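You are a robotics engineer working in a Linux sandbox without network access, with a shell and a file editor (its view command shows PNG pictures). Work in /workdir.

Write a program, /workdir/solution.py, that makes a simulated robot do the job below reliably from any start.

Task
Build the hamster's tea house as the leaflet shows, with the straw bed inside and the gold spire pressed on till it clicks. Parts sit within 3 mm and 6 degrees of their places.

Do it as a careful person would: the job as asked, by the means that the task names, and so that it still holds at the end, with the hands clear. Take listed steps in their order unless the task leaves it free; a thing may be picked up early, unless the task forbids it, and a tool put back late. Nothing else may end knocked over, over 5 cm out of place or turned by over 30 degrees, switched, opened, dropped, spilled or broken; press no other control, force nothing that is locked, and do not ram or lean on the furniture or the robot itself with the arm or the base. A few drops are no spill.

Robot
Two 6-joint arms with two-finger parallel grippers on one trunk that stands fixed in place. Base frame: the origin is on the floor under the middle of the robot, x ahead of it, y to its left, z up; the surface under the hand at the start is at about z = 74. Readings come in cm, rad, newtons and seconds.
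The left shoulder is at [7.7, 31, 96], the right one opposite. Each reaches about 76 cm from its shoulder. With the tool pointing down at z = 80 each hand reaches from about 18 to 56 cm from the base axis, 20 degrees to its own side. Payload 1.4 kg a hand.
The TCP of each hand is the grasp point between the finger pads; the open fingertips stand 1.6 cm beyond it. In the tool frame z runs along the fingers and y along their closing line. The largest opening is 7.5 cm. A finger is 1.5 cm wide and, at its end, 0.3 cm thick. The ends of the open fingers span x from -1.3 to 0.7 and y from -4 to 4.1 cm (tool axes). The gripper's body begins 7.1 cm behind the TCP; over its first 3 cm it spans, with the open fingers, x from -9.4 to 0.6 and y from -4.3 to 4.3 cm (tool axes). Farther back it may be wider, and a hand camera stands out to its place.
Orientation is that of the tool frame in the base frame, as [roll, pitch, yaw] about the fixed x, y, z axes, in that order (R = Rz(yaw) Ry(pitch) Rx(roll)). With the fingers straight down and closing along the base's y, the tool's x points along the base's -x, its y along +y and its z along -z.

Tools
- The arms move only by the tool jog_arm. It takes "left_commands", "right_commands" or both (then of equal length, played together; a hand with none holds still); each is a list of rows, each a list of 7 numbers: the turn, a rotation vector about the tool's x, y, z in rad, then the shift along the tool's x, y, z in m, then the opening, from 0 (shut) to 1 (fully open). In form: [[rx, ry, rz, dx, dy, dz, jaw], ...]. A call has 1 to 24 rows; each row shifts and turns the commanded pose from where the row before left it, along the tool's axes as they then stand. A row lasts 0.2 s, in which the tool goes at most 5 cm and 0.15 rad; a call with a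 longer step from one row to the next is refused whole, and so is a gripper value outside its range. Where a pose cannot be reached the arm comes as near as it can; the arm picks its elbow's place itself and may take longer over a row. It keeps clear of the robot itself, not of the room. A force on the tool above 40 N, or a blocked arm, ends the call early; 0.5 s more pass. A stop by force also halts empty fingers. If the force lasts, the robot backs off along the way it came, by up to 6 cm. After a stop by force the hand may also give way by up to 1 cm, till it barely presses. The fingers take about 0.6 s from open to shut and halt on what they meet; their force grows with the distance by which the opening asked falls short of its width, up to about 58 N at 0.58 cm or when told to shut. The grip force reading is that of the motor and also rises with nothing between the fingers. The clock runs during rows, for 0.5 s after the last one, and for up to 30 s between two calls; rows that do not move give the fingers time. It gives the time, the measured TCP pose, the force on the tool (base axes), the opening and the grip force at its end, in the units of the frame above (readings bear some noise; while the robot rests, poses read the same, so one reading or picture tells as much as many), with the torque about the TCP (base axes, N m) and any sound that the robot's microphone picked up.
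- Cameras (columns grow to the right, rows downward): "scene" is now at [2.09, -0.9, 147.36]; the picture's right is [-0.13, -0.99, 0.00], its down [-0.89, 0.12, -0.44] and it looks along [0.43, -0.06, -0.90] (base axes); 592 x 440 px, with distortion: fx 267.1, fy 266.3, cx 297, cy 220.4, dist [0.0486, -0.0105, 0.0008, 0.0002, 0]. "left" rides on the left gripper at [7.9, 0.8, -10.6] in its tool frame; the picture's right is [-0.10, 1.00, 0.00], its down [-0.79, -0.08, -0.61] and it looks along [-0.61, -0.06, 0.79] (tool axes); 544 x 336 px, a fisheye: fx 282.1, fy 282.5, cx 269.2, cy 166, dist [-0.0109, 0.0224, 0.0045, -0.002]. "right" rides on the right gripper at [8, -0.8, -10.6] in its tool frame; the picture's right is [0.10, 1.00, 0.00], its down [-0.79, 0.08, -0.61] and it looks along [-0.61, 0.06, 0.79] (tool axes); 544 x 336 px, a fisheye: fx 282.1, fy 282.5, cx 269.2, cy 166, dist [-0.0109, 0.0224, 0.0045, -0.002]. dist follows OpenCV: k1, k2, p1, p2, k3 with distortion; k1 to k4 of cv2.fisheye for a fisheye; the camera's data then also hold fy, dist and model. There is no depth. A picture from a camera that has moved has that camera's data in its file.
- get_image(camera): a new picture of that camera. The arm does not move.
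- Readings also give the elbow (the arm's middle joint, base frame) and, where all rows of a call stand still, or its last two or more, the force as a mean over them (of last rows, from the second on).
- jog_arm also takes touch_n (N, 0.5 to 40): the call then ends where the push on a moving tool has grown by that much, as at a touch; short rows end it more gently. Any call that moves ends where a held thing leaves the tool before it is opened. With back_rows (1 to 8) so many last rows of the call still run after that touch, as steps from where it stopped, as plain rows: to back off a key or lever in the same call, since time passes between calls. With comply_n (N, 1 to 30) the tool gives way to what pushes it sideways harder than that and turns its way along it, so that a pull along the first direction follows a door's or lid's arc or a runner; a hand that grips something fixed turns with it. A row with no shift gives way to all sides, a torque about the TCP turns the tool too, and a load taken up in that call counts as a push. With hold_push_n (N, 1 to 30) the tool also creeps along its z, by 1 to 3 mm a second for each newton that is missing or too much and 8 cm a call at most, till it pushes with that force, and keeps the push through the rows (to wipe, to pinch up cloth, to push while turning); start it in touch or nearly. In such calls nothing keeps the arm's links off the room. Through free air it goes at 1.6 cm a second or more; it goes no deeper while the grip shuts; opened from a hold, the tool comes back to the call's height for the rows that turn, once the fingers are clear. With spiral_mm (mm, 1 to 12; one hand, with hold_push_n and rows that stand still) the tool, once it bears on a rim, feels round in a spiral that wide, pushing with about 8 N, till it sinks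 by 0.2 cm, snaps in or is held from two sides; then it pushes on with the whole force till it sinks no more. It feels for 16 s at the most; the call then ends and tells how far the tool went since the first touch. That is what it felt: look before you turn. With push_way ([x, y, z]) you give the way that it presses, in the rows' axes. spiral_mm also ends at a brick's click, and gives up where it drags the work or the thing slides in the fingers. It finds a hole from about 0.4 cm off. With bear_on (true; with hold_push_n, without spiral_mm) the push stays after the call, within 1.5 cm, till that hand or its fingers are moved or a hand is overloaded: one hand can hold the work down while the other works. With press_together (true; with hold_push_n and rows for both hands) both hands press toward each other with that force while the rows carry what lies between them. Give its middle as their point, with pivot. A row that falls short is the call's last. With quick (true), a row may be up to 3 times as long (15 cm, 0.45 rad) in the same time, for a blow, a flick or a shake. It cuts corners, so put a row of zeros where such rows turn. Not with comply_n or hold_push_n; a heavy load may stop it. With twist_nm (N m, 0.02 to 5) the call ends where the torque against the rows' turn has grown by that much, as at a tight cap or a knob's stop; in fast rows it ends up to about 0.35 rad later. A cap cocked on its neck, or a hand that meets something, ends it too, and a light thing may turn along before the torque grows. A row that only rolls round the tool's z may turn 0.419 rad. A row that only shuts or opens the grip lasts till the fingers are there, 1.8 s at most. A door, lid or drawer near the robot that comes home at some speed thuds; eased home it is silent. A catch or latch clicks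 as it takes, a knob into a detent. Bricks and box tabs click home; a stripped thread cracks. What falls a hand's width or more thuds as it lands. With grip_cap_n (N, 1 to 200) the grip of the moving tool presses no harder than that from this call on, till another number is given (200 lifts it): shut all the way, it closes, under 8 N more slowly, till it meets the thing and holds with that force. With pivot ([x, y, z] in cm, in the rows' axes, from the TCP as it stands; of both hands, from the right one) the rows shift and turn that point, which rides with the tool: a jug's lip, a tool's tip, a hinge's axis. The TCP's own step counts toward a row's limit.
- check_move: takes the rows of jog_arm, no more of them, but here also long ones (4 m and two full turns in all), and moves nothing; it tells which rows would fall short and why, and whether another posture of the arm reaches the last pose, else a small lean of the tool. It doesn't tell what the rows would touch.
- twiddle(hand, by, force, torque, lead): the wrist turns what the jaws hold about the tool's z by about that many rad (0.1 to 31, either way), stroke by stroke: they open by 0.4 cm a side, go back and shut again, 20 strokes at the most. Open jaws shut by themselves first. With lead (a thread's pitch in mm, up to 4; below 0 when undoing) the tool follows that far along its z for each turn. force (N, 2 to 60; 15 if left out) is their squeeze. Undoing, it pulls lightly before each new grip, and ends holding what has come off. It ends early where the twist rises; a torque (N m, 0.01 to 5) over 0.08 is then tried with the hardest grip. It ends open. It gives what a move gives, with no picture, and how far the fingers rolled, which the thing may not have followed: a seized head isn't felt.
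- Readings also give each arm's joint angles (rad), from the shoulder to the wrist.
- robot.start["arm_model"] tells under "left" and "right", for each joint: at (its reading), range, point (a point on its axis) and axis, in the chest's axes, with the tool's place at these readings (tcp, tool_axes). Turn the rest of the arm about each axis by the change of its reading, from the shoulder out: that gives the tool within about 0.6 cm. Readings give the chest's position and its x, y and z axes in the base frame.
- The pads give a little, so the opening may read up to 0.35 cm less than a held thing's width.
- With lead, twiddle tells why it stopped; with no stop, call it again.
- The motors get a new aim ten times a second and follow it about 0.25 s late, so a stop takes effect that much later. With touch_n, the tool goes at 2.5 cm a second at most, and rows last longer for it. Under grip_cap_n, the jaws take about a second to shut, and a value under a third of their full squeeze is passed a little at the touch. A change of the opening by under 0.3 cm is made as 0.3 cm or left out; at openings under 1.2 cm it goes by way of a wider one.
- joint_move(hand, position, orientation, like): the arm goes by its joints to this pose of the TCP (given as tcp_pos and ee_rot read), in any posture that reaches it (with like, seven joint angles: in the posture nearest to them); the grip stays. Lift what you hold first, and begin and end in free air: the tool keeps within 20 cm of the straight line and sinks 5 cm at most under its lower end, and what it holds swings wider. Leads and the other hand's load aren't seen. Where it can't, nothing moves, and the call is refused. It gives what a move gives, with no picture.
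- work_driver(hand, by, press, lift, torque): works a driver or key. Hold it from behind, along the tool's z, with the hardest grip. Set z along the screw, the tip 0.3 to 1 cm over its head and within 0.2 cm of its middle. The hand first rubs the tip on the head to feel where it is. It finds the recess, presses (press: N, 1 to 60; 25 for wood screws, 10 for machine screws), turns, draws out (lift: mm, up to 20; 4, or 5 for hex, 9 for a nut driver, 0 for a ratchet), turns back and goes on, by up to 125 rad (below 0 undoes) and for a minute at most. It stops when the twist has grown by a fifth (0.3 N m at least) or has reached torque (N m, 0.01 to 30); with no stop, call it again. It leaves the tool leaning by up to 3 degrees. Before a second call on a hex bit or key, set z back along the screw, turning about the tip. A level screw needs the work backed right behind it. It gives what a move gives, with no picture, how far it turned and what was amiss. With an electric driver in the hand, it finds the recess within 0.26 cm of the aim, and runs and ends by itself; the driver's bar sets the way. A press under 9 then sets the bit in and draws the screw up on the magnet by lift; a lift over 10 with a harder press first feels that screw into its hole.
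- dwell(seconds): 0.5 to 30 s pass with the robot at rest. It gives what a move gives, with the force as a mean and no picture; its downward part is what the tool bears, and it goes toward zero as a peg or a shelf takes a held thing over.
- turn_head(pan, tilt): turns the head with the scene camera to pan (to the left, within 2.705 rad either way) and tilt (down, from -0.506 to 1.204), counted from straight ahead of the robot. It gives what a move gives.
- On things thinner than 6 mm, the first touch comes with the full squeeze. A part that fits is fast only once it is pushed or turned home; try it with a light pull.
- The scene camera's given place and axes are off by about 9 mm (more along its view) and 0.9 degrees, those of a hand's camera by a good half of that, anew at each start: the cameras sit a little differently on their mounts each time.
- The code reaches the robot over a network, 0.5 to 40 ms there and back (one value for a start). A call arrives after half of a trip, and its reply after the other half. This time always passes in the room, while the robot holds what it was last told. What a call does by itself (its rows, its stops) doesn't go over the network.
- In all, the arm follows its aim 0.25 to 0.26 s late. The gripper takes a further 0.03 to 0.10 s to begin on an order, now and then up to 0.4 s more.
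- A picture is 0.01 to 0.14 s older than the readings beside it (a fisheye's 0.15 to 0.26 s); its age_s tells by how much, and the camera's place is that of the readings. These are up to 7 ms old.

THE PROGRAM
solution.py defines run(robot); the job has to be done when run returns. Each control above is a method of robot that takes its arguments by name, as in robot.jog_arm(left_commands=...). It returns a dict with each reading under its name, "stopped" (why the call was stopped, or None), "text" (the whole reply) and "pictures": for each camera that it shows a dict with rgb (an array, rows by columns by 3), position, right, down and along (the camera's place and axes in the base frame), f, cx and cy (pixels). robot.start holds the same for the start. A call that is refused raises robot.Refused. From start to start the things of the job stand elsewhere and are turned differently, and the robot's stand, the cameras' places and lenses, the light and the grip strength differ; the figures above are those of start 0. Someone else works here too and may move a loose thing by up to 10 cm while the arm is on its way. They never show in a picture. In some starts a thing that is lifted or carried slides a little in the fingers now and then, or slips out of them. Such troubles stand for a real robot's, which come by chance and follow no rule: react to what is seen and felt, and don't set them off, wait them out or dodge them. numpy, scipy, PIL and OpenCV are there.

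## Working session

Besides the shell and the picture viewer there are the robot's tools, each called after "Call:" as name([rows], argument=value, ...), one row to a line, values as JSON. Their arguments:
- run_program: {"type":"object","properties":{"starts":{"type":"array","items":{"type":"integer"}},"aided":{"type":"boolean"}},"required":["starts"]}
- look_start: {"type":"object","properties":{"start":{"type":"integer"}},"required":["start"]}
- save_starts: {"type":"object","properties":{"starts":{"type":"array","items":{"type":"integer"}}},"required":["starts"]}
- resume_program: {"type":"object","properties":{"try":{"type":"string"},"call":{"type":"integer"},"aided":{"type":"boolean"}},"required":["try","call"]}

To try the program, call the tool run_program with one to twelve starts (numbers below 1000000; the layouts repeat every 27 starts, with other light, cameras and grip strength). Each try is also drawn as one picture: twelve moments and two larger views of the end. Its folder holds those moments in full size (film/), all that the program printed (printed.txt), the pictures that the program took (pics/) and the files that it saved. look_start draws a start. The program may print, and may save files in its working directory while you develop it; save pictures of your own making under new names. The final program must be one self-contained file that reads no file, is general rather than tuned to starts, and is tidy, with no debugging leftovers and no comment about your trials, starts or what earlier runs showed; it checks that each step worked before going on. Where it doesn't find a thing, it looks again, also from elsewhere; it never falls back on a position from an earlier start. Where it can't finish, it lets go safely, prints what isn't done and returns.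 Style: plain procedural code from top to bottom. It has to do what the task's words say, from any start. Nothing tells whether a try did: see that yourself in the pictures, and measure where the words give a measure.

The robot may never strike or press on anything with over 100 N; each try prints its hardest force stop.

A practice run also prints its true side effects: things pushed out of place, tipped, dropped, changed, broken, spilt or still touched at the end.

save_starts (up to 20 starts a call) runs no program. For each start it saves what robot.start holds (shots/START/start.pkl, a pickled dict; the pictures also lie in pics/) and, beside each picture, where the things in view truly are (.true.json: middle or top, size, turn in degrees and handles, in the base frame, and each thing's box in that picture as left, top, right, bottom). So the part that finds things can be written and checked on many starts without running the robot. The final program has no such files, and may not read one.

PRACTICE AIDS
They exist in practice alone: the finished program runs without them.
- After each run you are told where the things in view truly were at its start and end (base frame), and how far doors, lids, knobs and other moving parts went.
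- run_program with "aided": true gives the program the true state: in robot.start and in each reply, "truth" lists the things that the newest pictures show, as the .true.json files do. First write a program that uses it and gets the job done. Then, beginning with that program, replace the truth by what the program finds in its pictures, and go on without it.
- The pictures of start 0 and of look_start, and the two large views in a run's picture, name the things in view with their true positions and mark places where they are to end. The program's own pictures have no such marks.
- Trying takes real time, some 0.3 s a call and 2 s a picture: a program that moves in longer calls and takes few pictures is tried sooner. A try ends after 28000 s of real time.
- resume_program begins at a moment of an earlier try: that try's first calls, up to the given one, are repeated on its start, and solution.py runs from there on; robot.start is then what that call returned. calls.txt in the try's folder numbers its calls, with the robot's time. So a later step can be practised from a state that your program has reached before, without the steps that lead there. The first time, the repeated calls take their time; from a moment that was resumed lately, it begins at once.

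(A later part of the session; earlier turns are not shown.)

View /workdir/v/a.png

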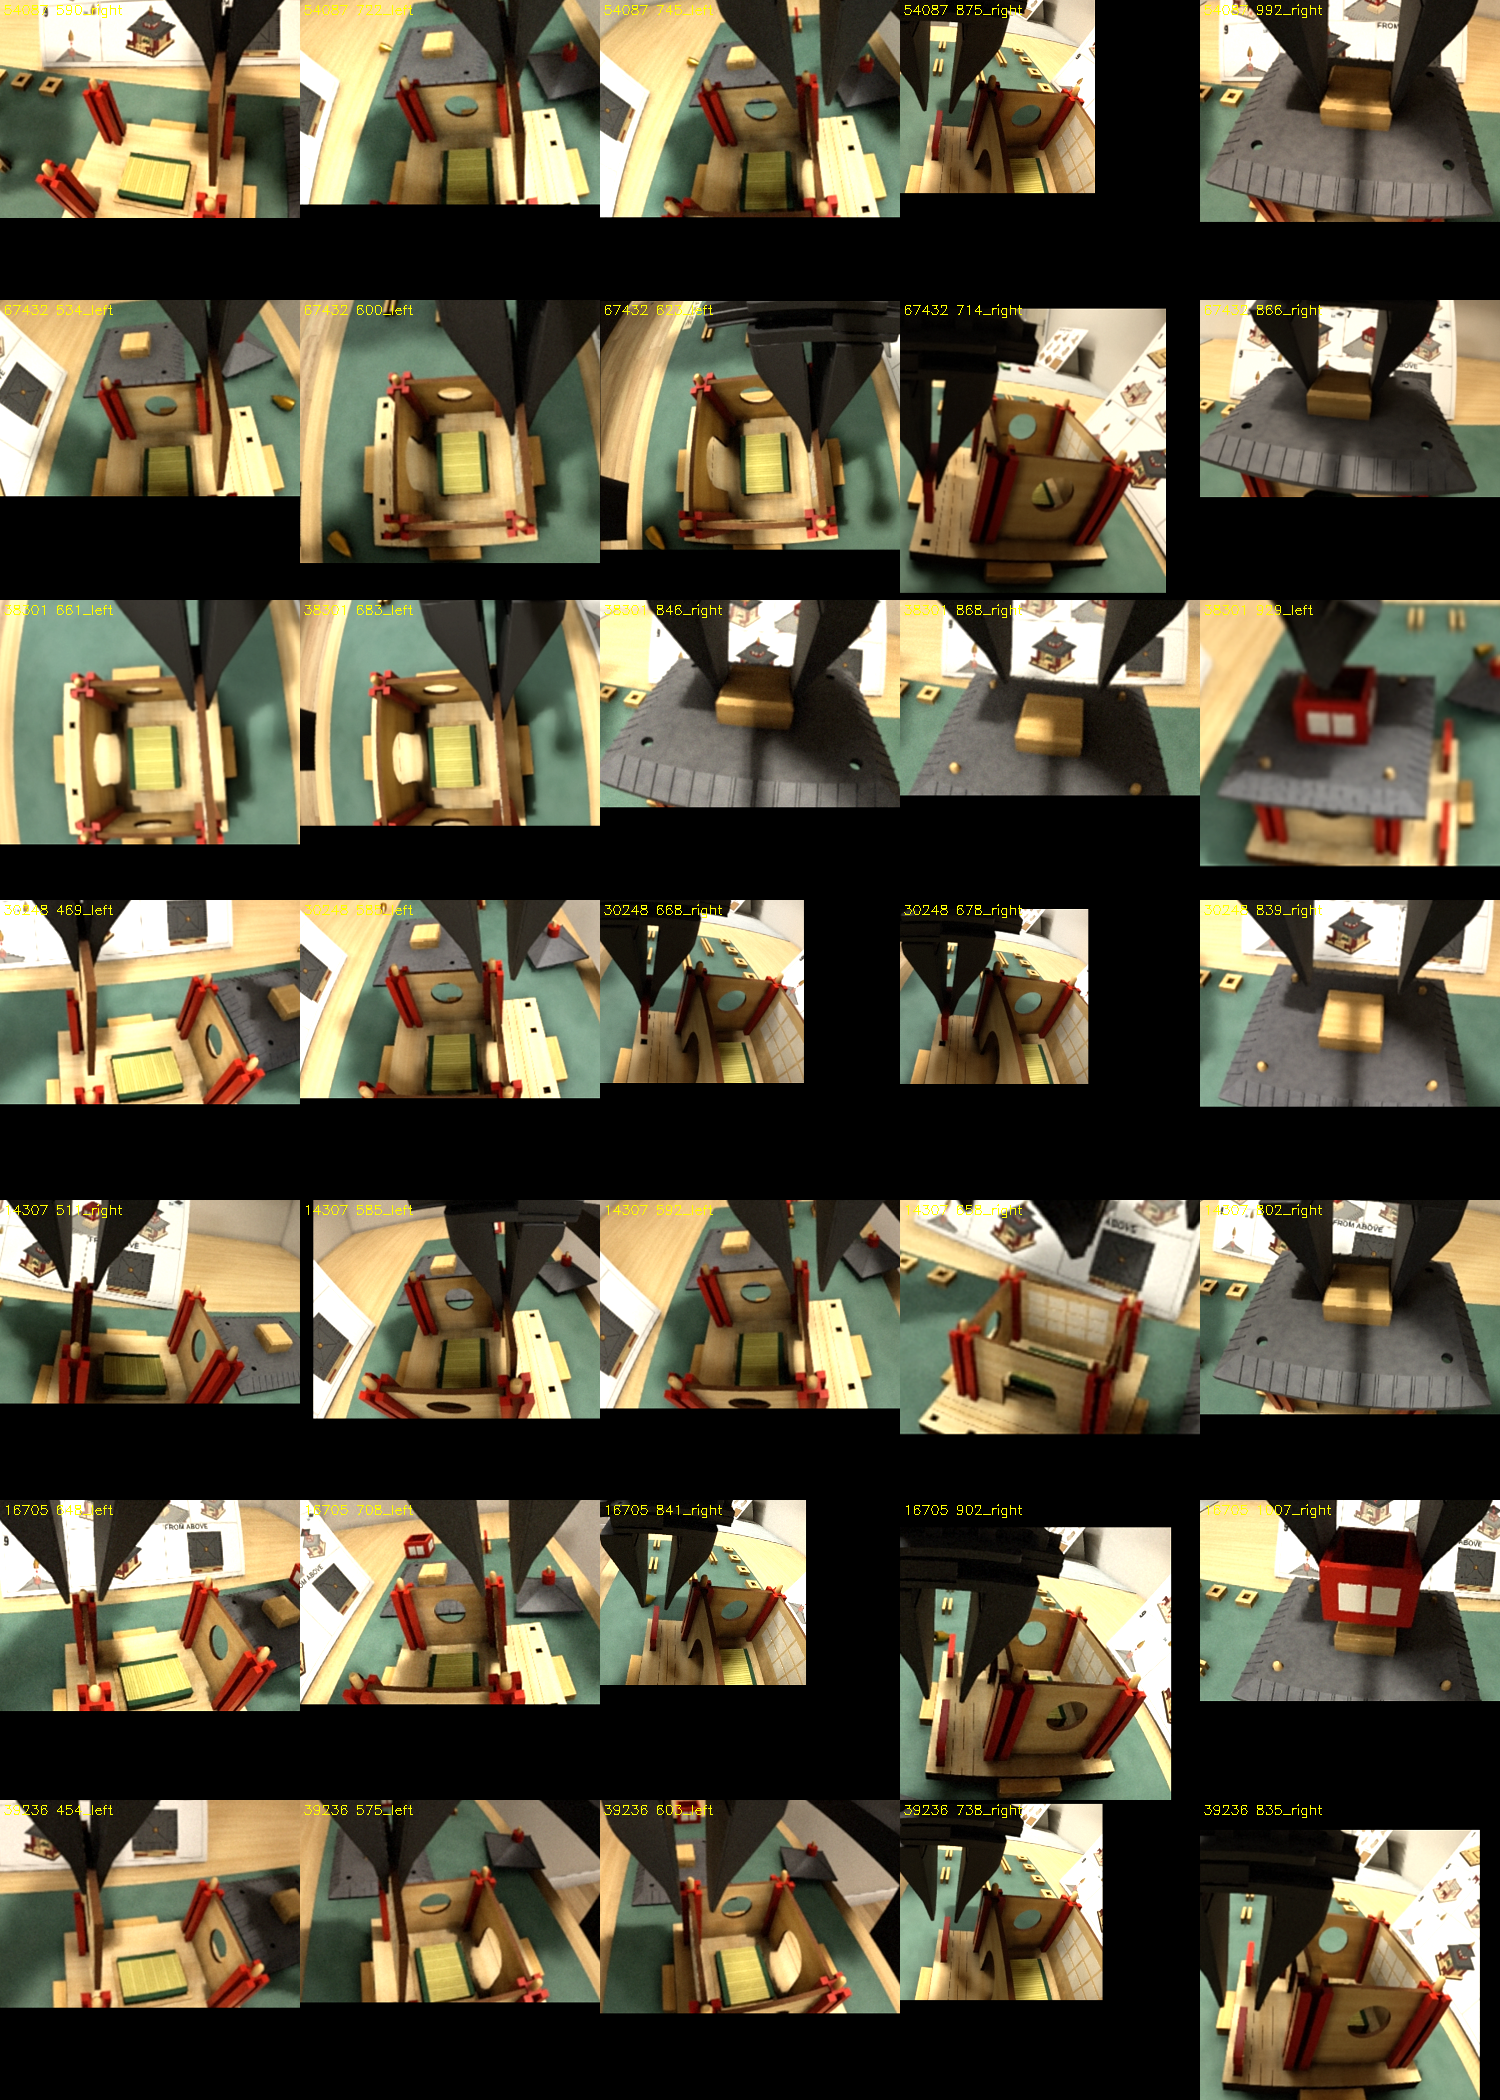

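View /workdir/runs/044_start38301/film.png

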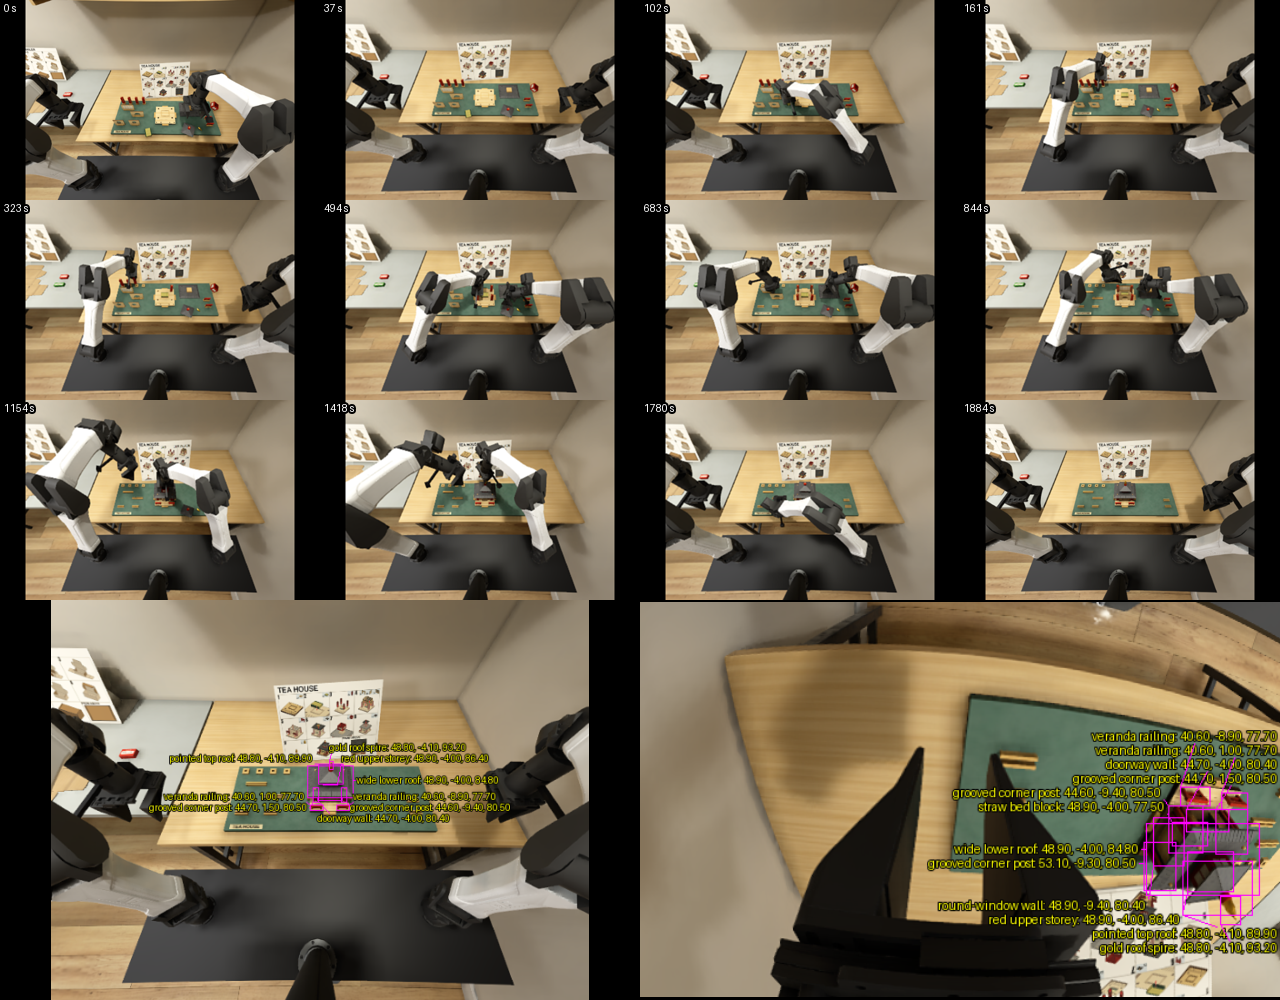

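```bash
cd /workdir && cat > cs.py <<'EOF'
# cs.py RUN from to every [cam] : contact sheet
import sys,glob,cv2,numpy as np
run,a,b,k=sys.argv[1],*map(int,sys.argv[2:5]); cam=sys.argv[5] if len(sys.argv)>5 else ''
num=lambda f:int(f.split('/')[-1].split('_')[0])
fs=[f for f in sorted(glob.glob(f'runs/{run}/pics/*{cam}.png'),key=num) if a<=num(f)<=b][::k]
ims=[]
for f in fs:
    im=cv2.imread(f); im=im if 'scene' in f else im[::-1,::-1]; im=cv2.convertScaleAbs(cv2.resize(im,(272,168),interpolation=cv2.INTER_AREA),alpha=1.2)
    cv2.putText(im,f.split('/')[-1][:-4],(3,14),0,.45,(0,255,255),1); ims.append(im)
while len(ims)%6: ims.append(0*ims[0])
cv2.imwrite('v/a.png',np.vstack([np.hstack(ims[i:i+6]) for i in range(0,len(ims),6)])); print(len(fs))
EOF
python3 cs.py 044_start38301 1000 1420 1
```

```text
50
```

View /workdir/v/a.png

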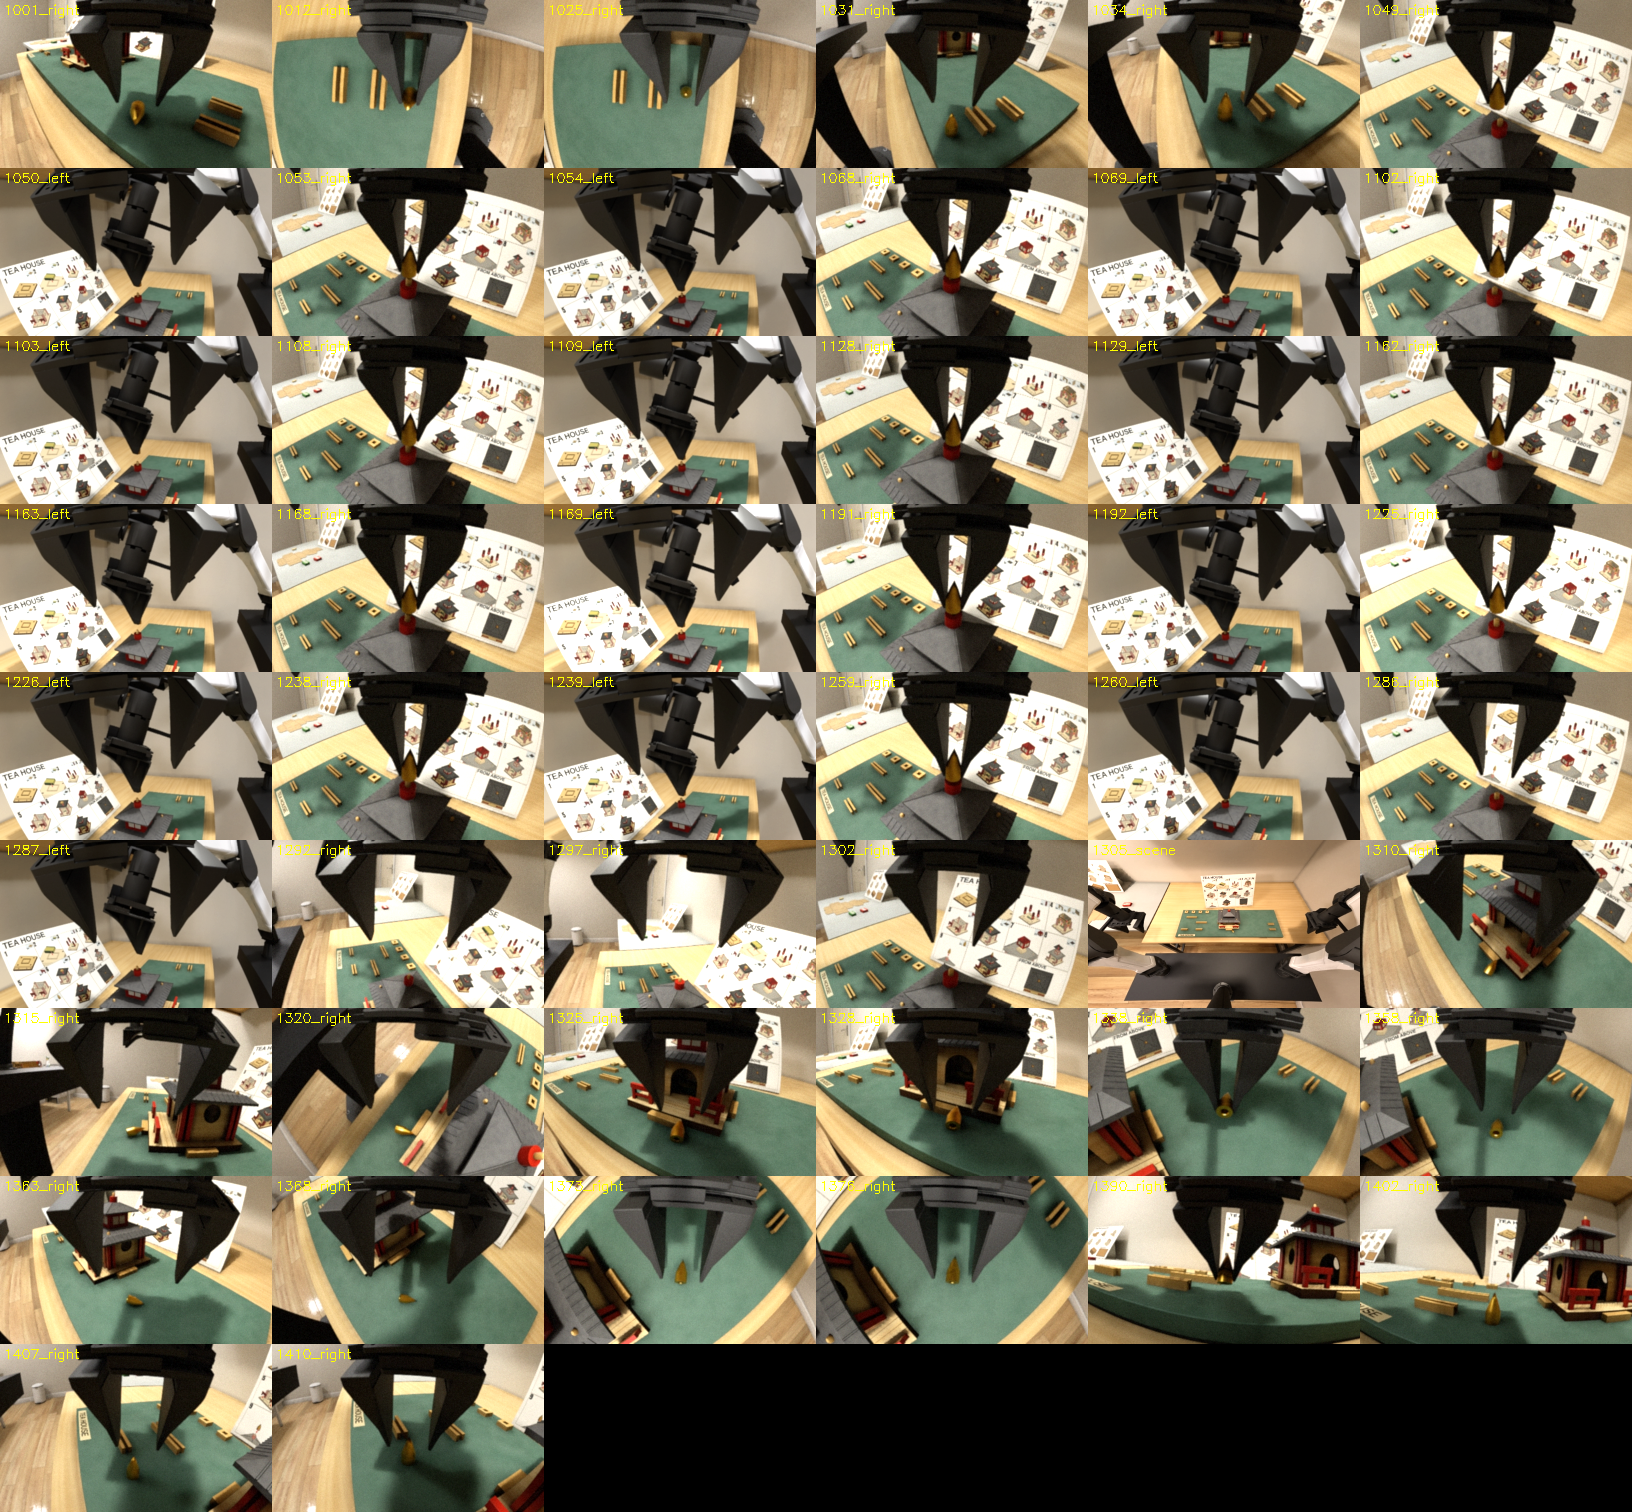

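```bash
cd /workdir && ls runs/044_start38301/pics | grep png | sort -n | tail -14 | tr '\n' ' '; python3 - <<'EOF'
import cv2,numpy as np,glob
d='runs/044_start38301/pics/'
import os
num=lambda f:int(f.split('/')[-1].split('_')[0])
fs=[f for f in sorted(glob.glob(d+'*.png'),key=num)]
R=[f for f in fs if 'right' in f and (1045<num(f)<1290 or num(f)>1415)]
ims=[]
for f in R:
    im=cv2.imread(f)[::-1,::-1][140:290,215:335]; im=cv2.convertScaleAbs(cv2.resize(im,None,fx=2,fy=2,interpolation=cv2.INTER_CUBIC),alpha=1.5)
    cv2.putText(im,f.split('/')[-1][:-4],(3,14),0,.45,(0,0,255),1); ims.append(im)
while len(ims)%6: ims.append(0*ims[0])
cv2.imwrite('v/a.png',np.vstack([np.hstack(ims[i:i+6]) for i in range(0,len(ims),6)]))
EOF
sed -n '965,1030p' runs/044_start38301/calls.txt | awk '{printf "%s:%s:%s ", $1,$2,substr($4,1,3)}'
```

```text
1390_right.png 1402_right.png 1407_right.png 1410_right.png 1427_right.png 1428_left.png 1433_right.png 1434_left.png 1437_right.png 1438_left.png 1455_right.png 1456_left.png 1480_right.png 1481_left.png 965:1317.6:jog 966:1319.7:jog 967:1320.4:joi 968:1321.6:jog 969:1321.6:get 970:1325.1:jog 971:1326.3:jog 972:1326.3:get 973:1327.7:jog 974:1329.5:jog 975:1330.4:jog 976:1331.3:jog 977:1332.3:jog 978:1333.2:jog 979:1336.2:jog 980:1338.9:jog 981:1344.2:jog 982:1345.0:joi 983:1347.0:jog 984:1347.7:joi 985:1348.9:jog 986:1348.9:get 987:1349.2:get 988:1351.5:jog 989:1352.7:jog 990:1352.7:get 991:1353.0:get 992:1354.5:jog 993:1355.5:jog 994:1356.4:jog 995:1357.4:jog 996:1358.3:jog 997:1359.3:jog 998:1360.3:jog 999:1361.2:jog 1000:1362.2:jog 1001:1363.1:jog 1002:1364.0:jog 1003:1365.0:jog 1004:1366.1:jog 1005:1366.1:get 1006:1366.5:get 1007:1368.2:jog 1008:1369.2:jog 1009:1370.1:jog 1010:1371.3:jog 1011:1372.3:jog 1012:1373.2:jog 1013:1374.1:jog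 1014:1375.1:jog 1015:1376.0:jog 1016:1376.9:jog 1017:1377.9:jog 1018:1379.2:jog 1019:1380.0:joi 1020:1380.9:jog 1021:1381.8:jog 1022:1382.8:jog 1023:1383.7:jog 1024:1384.7:jog 1025:1385.6:jog 1026:1386.5:jog 1027:1387.5:jog 1028:1388.4:jog 1029:1389.3:jog 1030:1390.3:jog 
```

View /workdir/v/a.png

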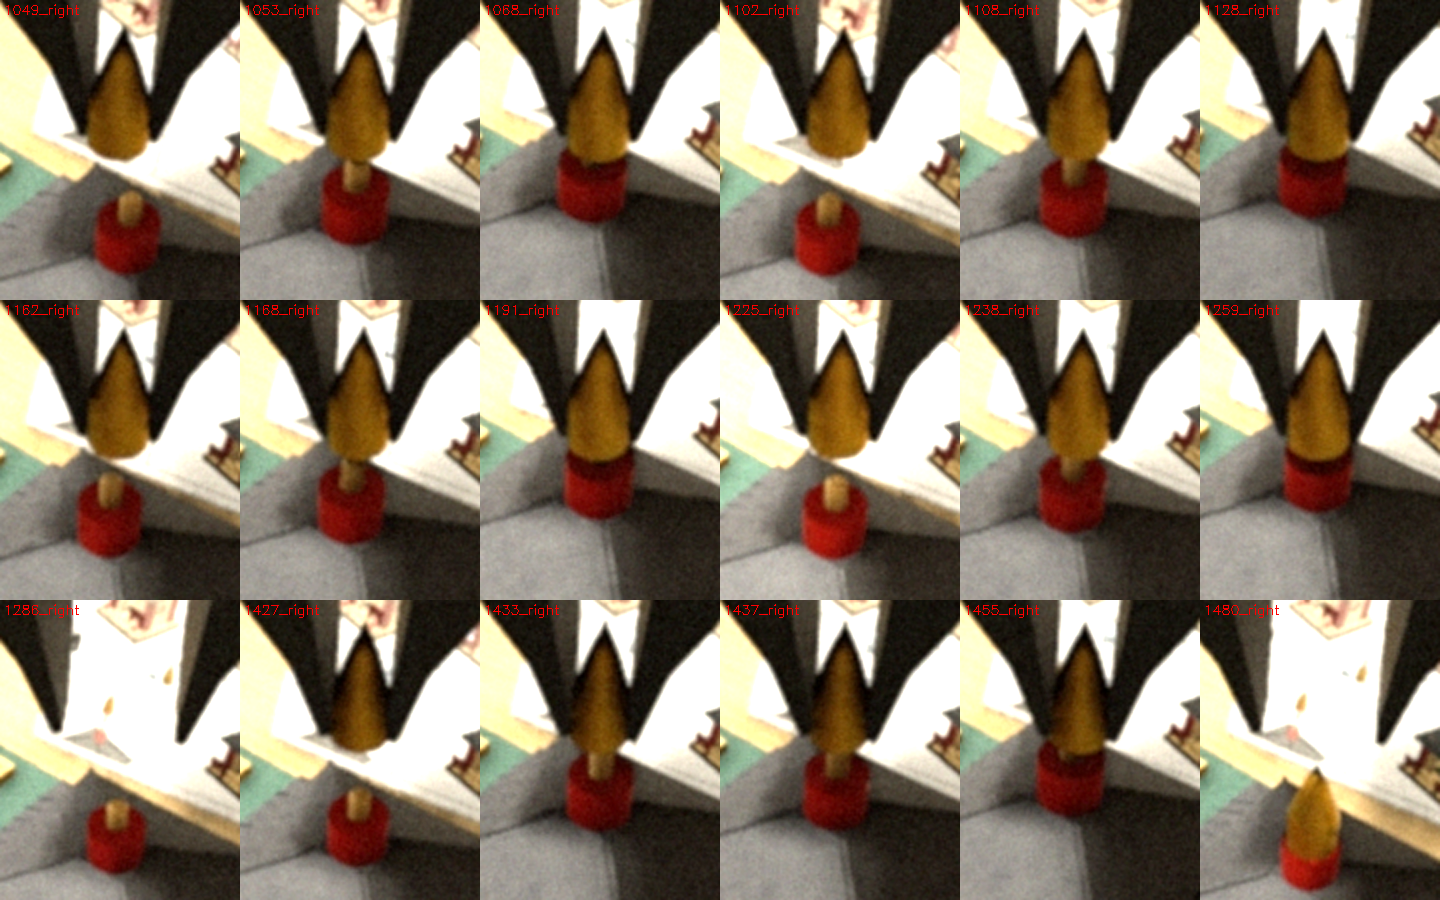

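```bash
cd /workdir && sed -n '1030,1225p' runs/044_start38301/calls.txt | awk '{d=$2-p; p=$2; printf "%s ", (substr($4,1,3)=="jog"? sprintf("%.1f",d) : "[" $1 " " substr($4,1,3) "]")}'; echo; for d in runs/043_* runs/044_*; do echo "$d scene pictures: $(ls $d/pics | grep 'scene.png' | sort -n | sed 's/_scene.png//' | tr '\n' ' ')"; done
```

```text
1390.3 0.9 0.9 1.1 [1034 joi] 0.9 1.9 [1037 joi] 1.1 [1039 get] [1040 get] 2.1 1.0 0.9 1.2 [1045 get] [1046 get] 1.6 1.0 0.9 0.9 1.0 0.9 1.0 0.9 0.9 1.0 0.9 0.9 1.0 0.9 0.9 1.0 1.1 [1064 get] [1065 get] 1.7 0.9 0.9 1.0 0.9 1.0 0.9 0.9 1.0 0.9 0.9 1.3 [1078 joi] 1.0 0.9 0.9 1.0 0.9 0.9 1.0 0.9 0.9 1.0 0.9 0.9 1.0 1.0 [1093 joi] 1.0 1.8 [1096 joi] 1.2 [1098 get] [1099 get] 2.4 0.9 1.0 1.1 [1104 get] [1105 get] 1.6 0.9 1.0 0.9 0.9 1.0 0.9 1.0 0.9 0.9 1.0 0.9 1.0 1.0 0.9 0.9 1.0 0.9 1.0 0.9 1.1 [1127 get] [1128 get] 1.7 1.1 0.9 1.0 0.9 0.9 1.2 0.9 0.9 1.0 0.9 1.4 [1141 joi] 0.9 1.0 0.9 1.0 0.9 0.9 1.0 0.9 0.9 1.0 0.9 0.9 1.4 [1155 joi] 0.9 1.8 [1158 joi] 1.2 [1160 get] [1161 get] 2.5 0.9 0.9 1.0 0.9 1.0 1.1 1.8 1.0 0.9 1.1 [1173 get] [1174 get] 1.7 0.9 1.0 0.9 1.0 0.9 0.9 1.0 0.9 0.9 1.0 0.9 0.9 1.0 0.9 0.9 1.0 0.9 1.2 [1194 get] [1195 get] 1.6 1.0 0.9 1.0 0.9 1.0 1.0 0.9 0.9 1.0 0.9 1.3 [1208 joi] 0.9 1.0 1.7 0.9 1.0 0.9 2.7 1.0 1.7 2.4 1.1 [1220 get] [1221 get] 3.6 [1223 joi] 1.5 1.1 
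runs/043_start12744 scene pictures: 000 011 012 031 
runs/043_start13658 scene pictures: 000 011 012 031 061 
runs/043_start19152 scene pictures: 000 011 012 031 032 041 050 
runs/043_start23277 scene pictures: 000 011 012 031 032 
runs/043_start28145 scene pictures: 000 011 012 031 032 
runs/043_start35521 scene pictures: 000 011 012 031 032 041 
runs/043_start36926 scene pictures: 000 011 012 031 032 041 050 
runs/043_start37847 scene pictures: 000 011 012 031 032 
runs/043_start43117 scene pictures: 000 011 012 031 032 041 704 
runs/043_start53536 scene pictures: 000 011 012 031 032 066 075 084 093 102 110 
runs/043_start69327 scene pictures: 000 011 012 031 032 041 
runs/043_start8409 scene pictures: 000 011 012 031 032 
runs/044_start14307 scene pictures: 000 011 012 031 032 
runs/044_start16705 scene pictures: 000 011 012 031 032 041 058 932 1232 
runs/044_start2108 scene pictures: 000 011 012 031 032 041 
runs/044_start22708 scene pictures: 000 011 012 031 032 
runs/044_start30248 scene pictures: 000 011 012 031 032 
runs/044_start36869 scene pictures: 000 011 012 032 033 042 
runs/044_start38301 scene pictures: 000 011 012 031 032 1305 
runs/044_start39236 scene pictures: 000 011 012 031 032 
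runs/044_start48626 scene pictures: 000 011 012 031 032 
runs/044_start54087 scene pictures: 000 011 012 031 032 041 057 119 152 
runs/044_start67432 scene pictures: 000 011 012 031 032 
runs/044_start80265 scene pictures: 000 011 012 031 032 794 
```

```bash
cd /workdir && python3 cs.py 044_start16705 0 1500 3 && cp v/a.png v/b.png
```

```text
82
```

View /workdir/v/b.png

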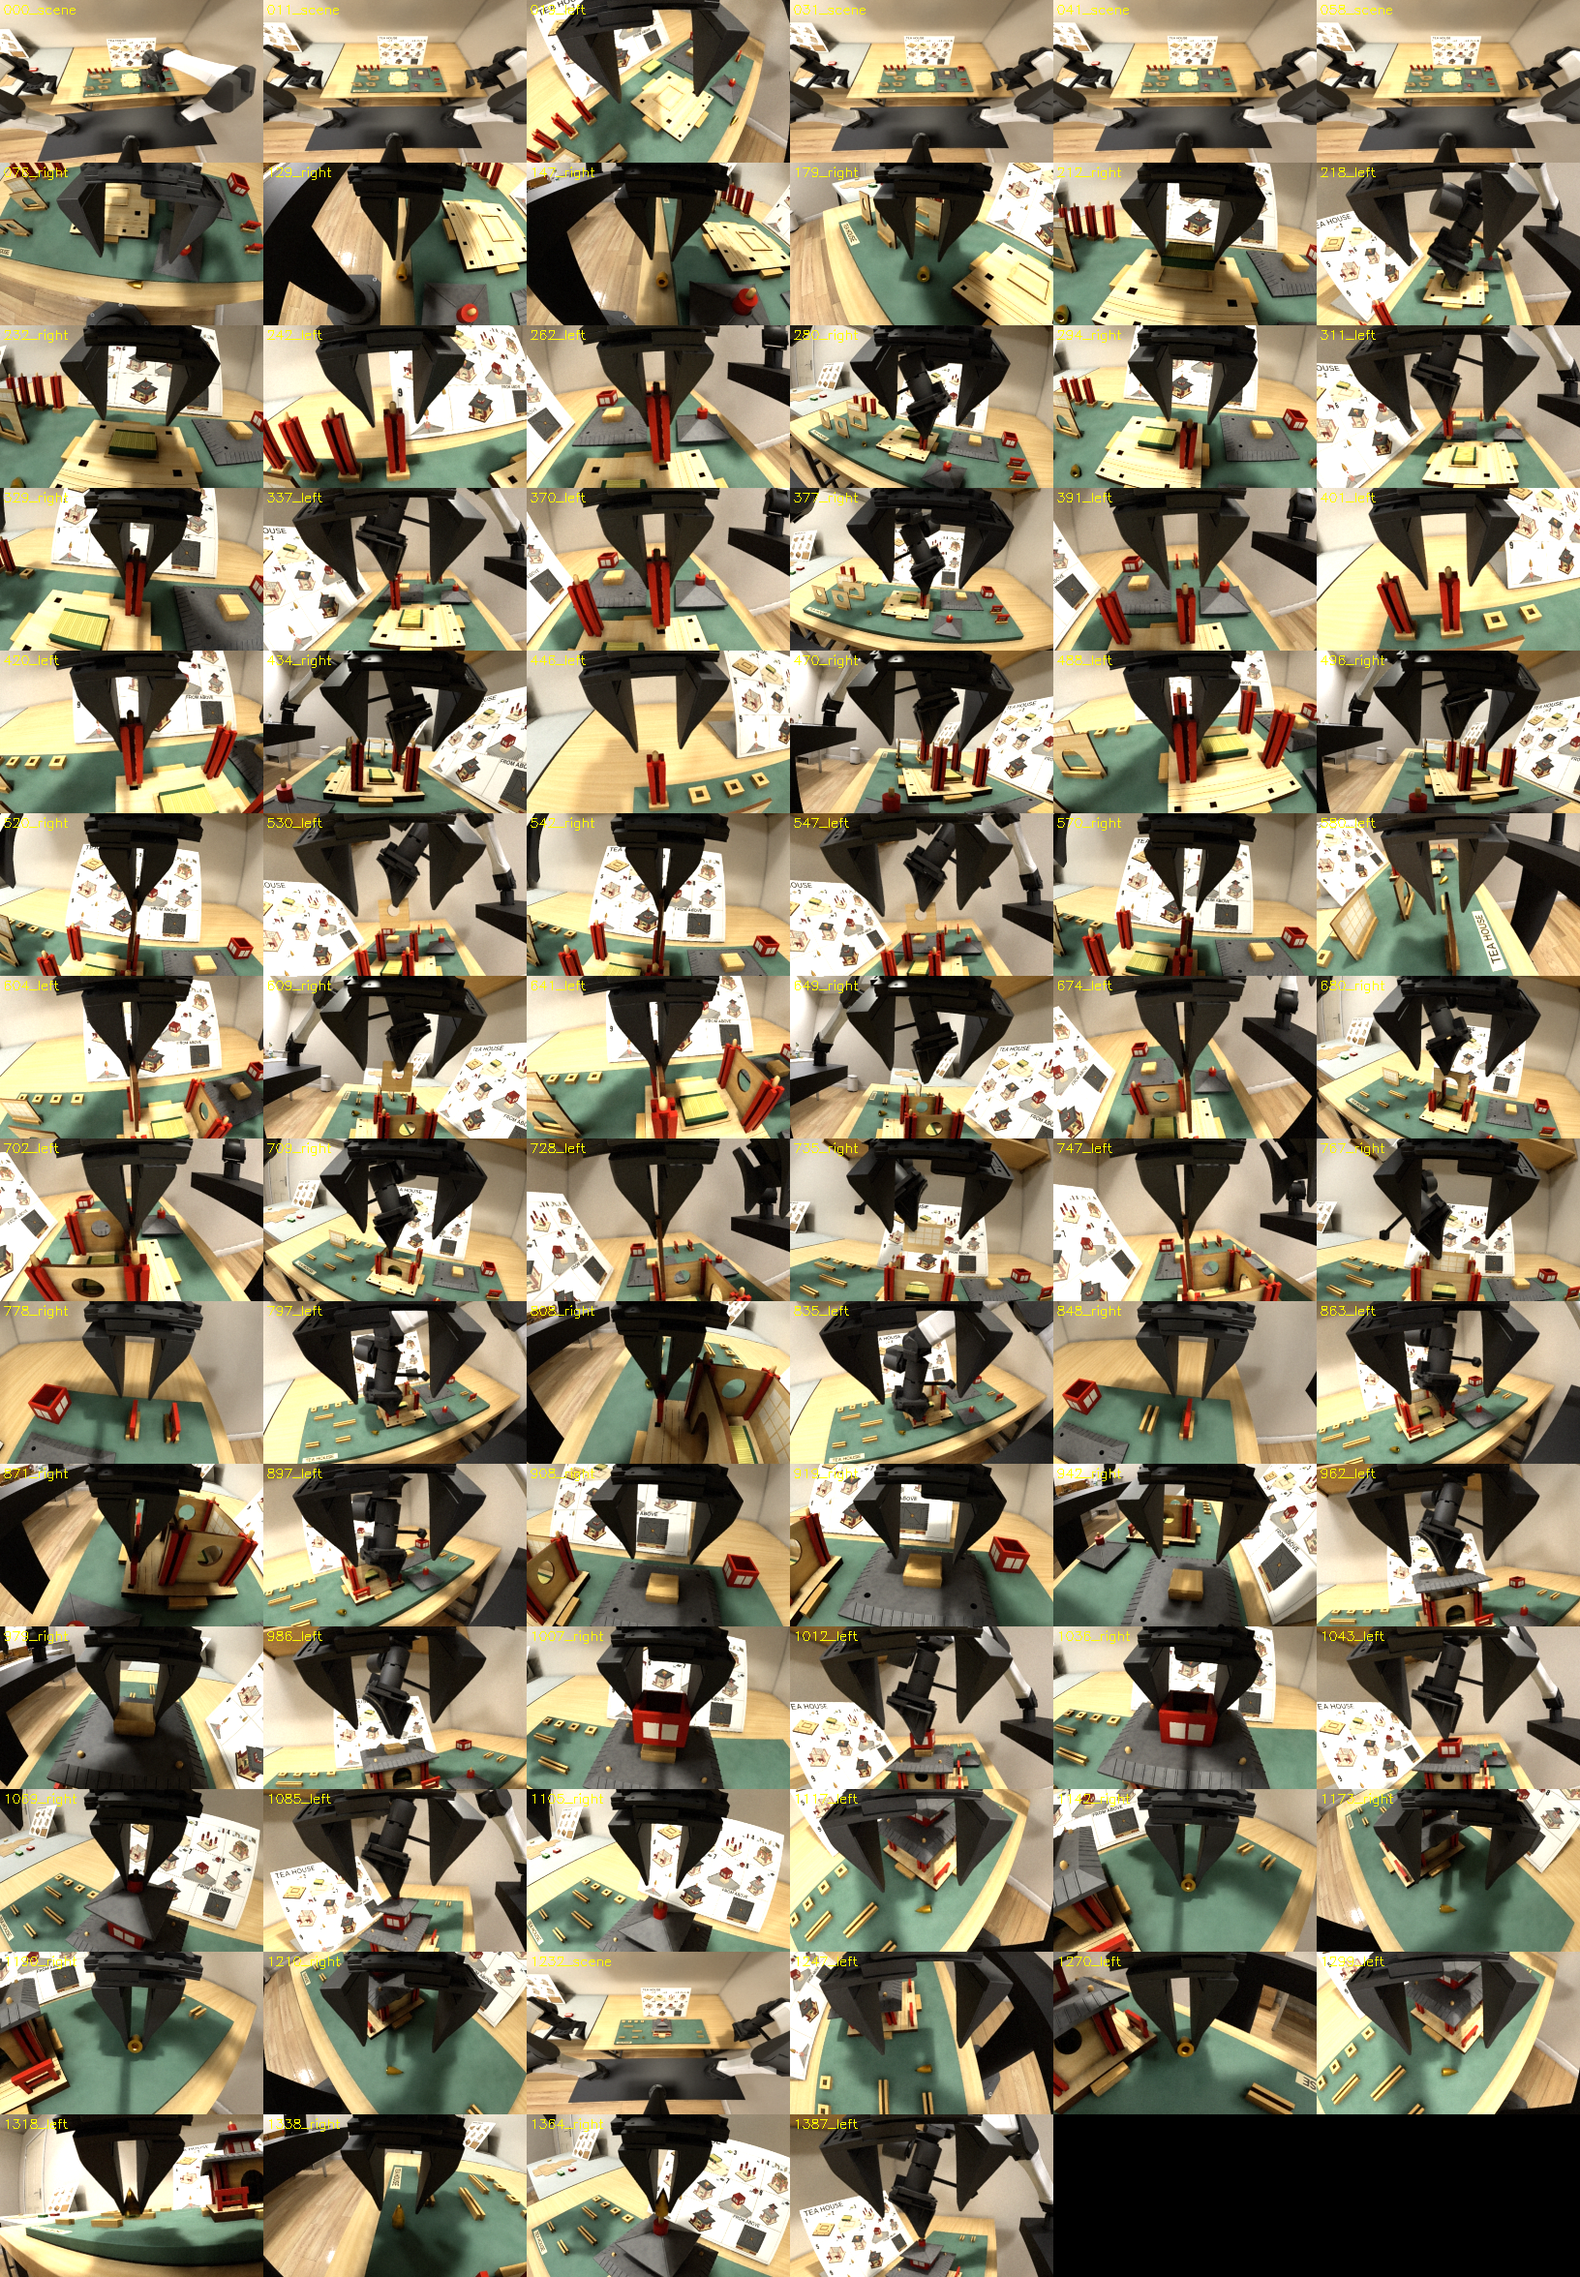

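```bash
cd /workdir && python3 - <<'EOF'
import glob,cv2,numpy as np
num=lambda f:int(f.split('/')[-1].split('_')[0])
rows=[]
for run,n,b,a in [('044_start16705',932,4,2),('044_start16705',1232,4,2),('043_start43117',704,4,2),('044_start80265',794,4,2),('043_start53536',66,3,3),('044_start54087',119,3,3),('043_start13658',61,3,3)]:
    fs=[f for f in sorted(glob.glob(f'runs/{run}/pics/*.png'),key=num) if 'scene' not in f]
    fs=[f for f in fs if num(f)<n][-b:]+[f for f in fs if num(f)>n][:a]; ims=[]
    for f in fs:
        im=cv2.convertScaleAbs(cv2.resize(cv2.imread(f)[::-1,::-1],(300,186),interpolation=cv2.INTER_AREA),alpha=1.2)
        cv2.putText(im,run[9:]+' '+f.split('/')[-1][:-4],(3,14),0,.45,(0,255,255),1); ims.append(im)
    rows.append(np.hstack(ims))
cv2.imwrite('v/a.png',np.vstack(rows))
EOF
```

```text
(no output)
```

View /workdir/v/a.png

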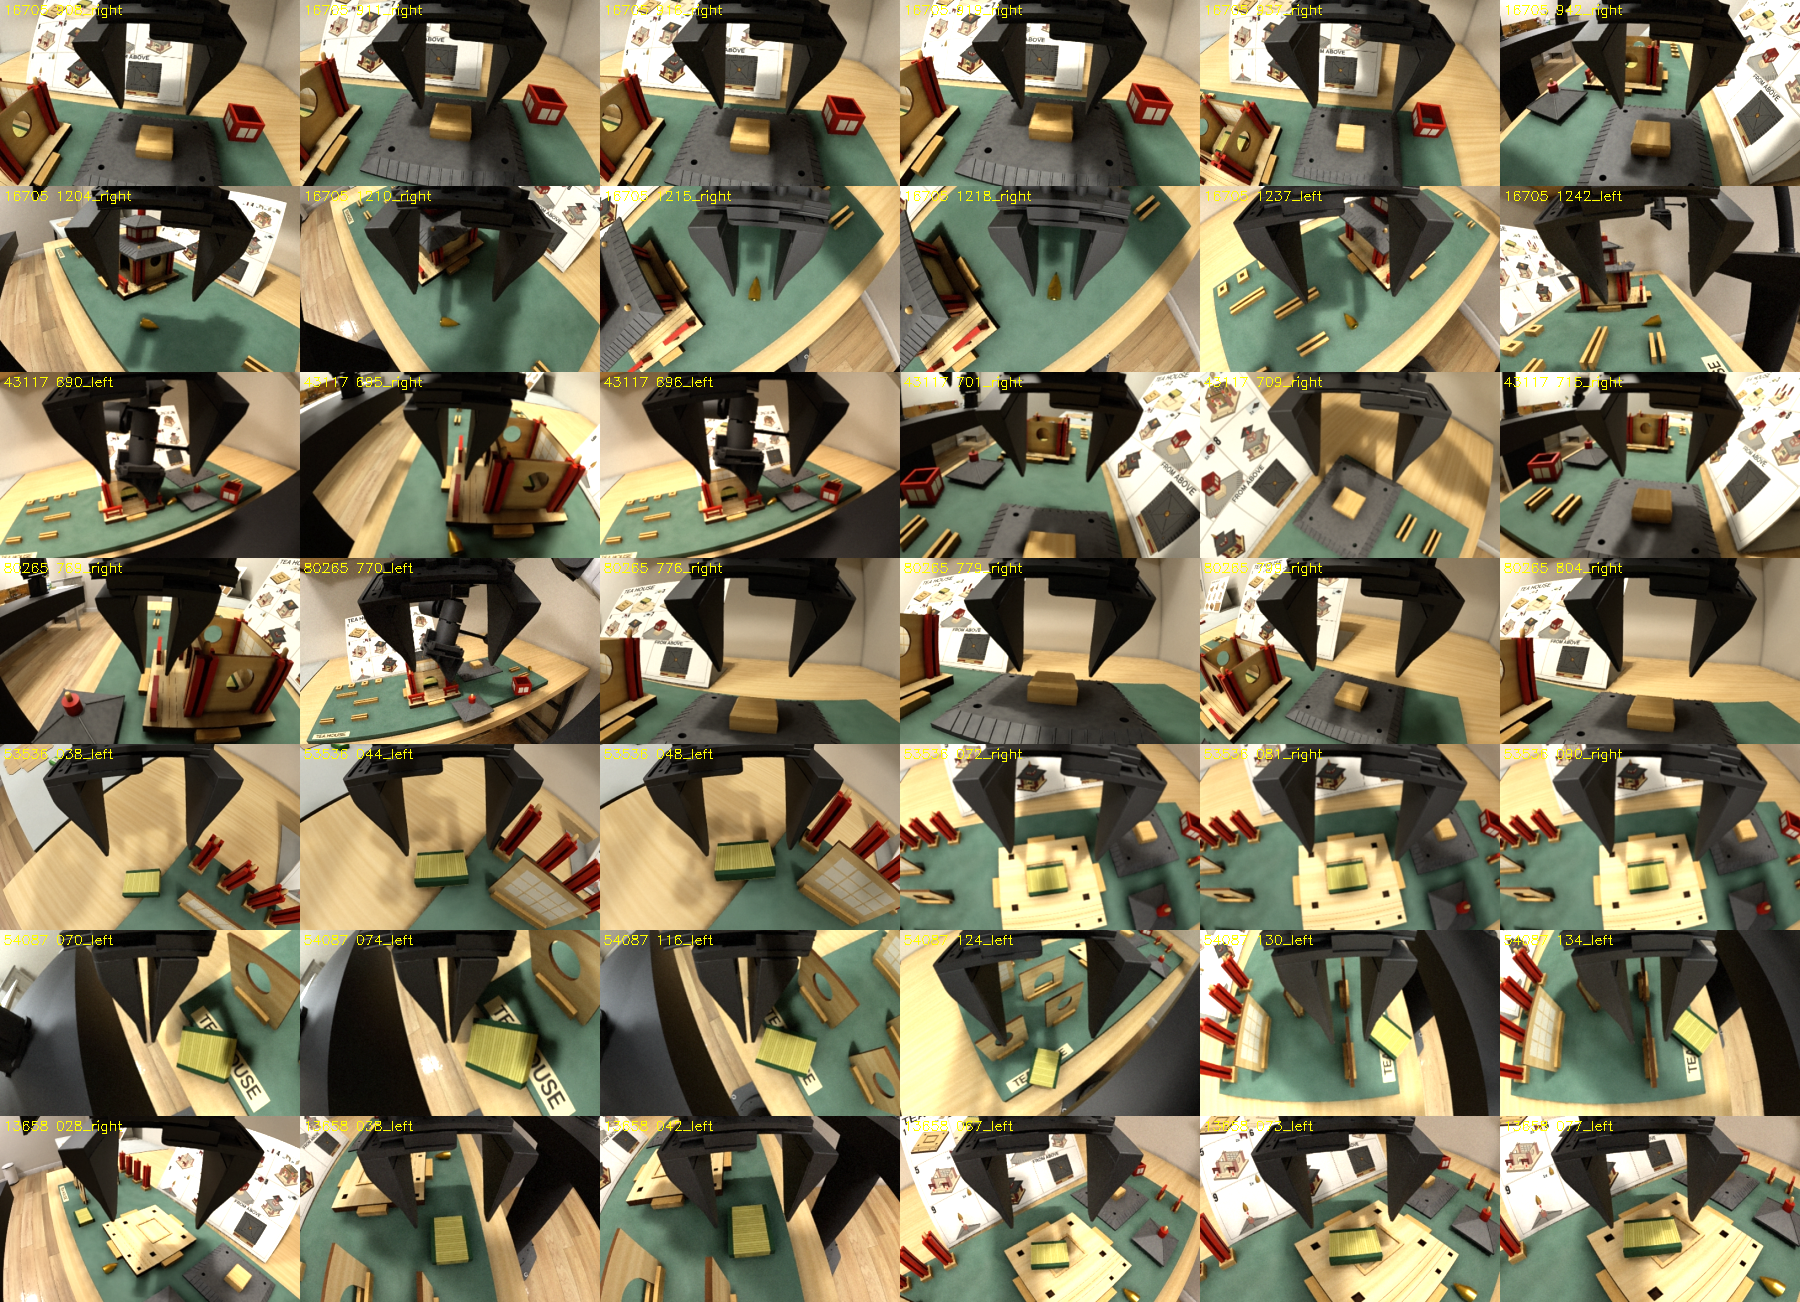

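```bash
cd /workdir && ls runs | awk -F'start' '$2%27==22' | tr '\n' ' '; echo; ls runs/043_start53536/pics | grep png | sort -n | head -34 | tr '\n' ' '; cat show.py | head -30; cat r1.py
```

```text
029_start22 030_start22 043_start53536 
000_left.png 000_right.png 000_scene.png 011_scene.png 012_scene.png 017_left.png 019_left.png 026_right.png 028_right.png 031_scene.png 032_scene.png 038_left.png 044_left.png 048_left.png 066_scene.png 072_right.png 075_scene.png 081_right.png 084_scene.png 090_right.png 093_scene.png 099_right.png 102_scene.png 108_right.png 110_scene.png 115_left.png 123_right.png 126_right.png 140_right.png 141_left.png 148_right.png 149_left.png 157_right.png 158_left.png import pickle,cv2,numpy as np,sys,json,glob
def pic(run,n):
    f=glob.glob(f'runs/{run}*/pics/{int(n):03d}_*.png')[0]
    P=json.load(open(f[:-3]+'json')); P={k:(np.array(v) if isinstance(v,list) else v) for k,v in P.items()}
    P['rgb']=cv2.imread(f)[...,::-1].copy(); P['cam']=f.split('_')[-1][:-4]; return P
def grid(ims,nc,out='v/a.png'):
    H=max(i.shape[0] for i in ims); W=max(i.shape[1] for i in ims)
    ims=[np.pad(i,((0,H-i.shape[0]),(0,W-i.shape[1]),(0,0))) for i in ims]
    while len(ims)%nc: ims.append(np.zeros_like(ims[0]))
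    cv2.imwrite(out,np.vstack([np.hstack(ims[i:i+nc]) for i in range(0,len(ims),nc)]))
if __name__=='__main__':
    # show.py run scale ncols n[:x0,y0,x1,y1 in the turned picture] ...
    run=sys.argv[1]; sc=float(sys.argv[2]); nc=int(sys.argv[3]); ims=[]
    for a in sys.argv[4:]:
        n,*c=a.split(':'); P=pic(run,n); im=P['rgb'][...,::-1]
        if P['cam']!='scene': im=im[::-1,::-1]
        if c: x0,y0,x1,y1=map(int,c[0].split(',')); im=im[y0:y1,x0:x1]
        im=cv2.resize(im,None,fx=sc,fy=sc,interpolation=cv2.INTER_CUBIC)
        cv2.putText(im,n,(5,20),0,0.6,(0,255,255),2); ims.append(im)
    grid(ims,nc)
from off import *
def tell(p): return p and (p['arm']['name'],round(p['cost'],1),p['width'],'lean',round(degrees_between(chain(world(part),p['hold'])[0][:,2],-Z)),round(degrees_between(chain(p['seat'],p['hold'])[0][:,2],-Z)),'bite',round(FINGER_END-(p['point']-p['hold'][1])@p['hold'][0][:,2],2),show(p['seat']))
for run,ck in [(('042_start303',765),('042_start313',494),('042_start300',585))[int(sys.argv[1])]]:
  restore(run,ck); print(run,S['arms'][0]['foot']+S['arms'][0]['fault'][6:9])
  part=S['parts']['railings'][0]
  seats=seats_at(RAIL,(np.eye(3),np.array(steps()[9][3])),1.0)
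  print('holder',tell(plan_move(part,seats,2,[])))
  part['fixed']=False
  for face,yaw in [(LYING,0),(LYING,1.5),(LYING,3),(LYING,4.5),(DOWN,0),(DOWN,1.5)]:
   for spot_ in ([-6,14,0],[-2,-42,0]):
    part['R'],part['t']=on_mat(RAIL,rz(yaw)@face,np.array(spot_,float))
    if spot_[1]<-39: part['t']=part['t']-1.7*Z
    t=time.time(); p=plan_move(part,seats,2,[]); print(face is DOWN,yaw,spot_,tell(p),round(time.time()-t,1),flush=True)
```

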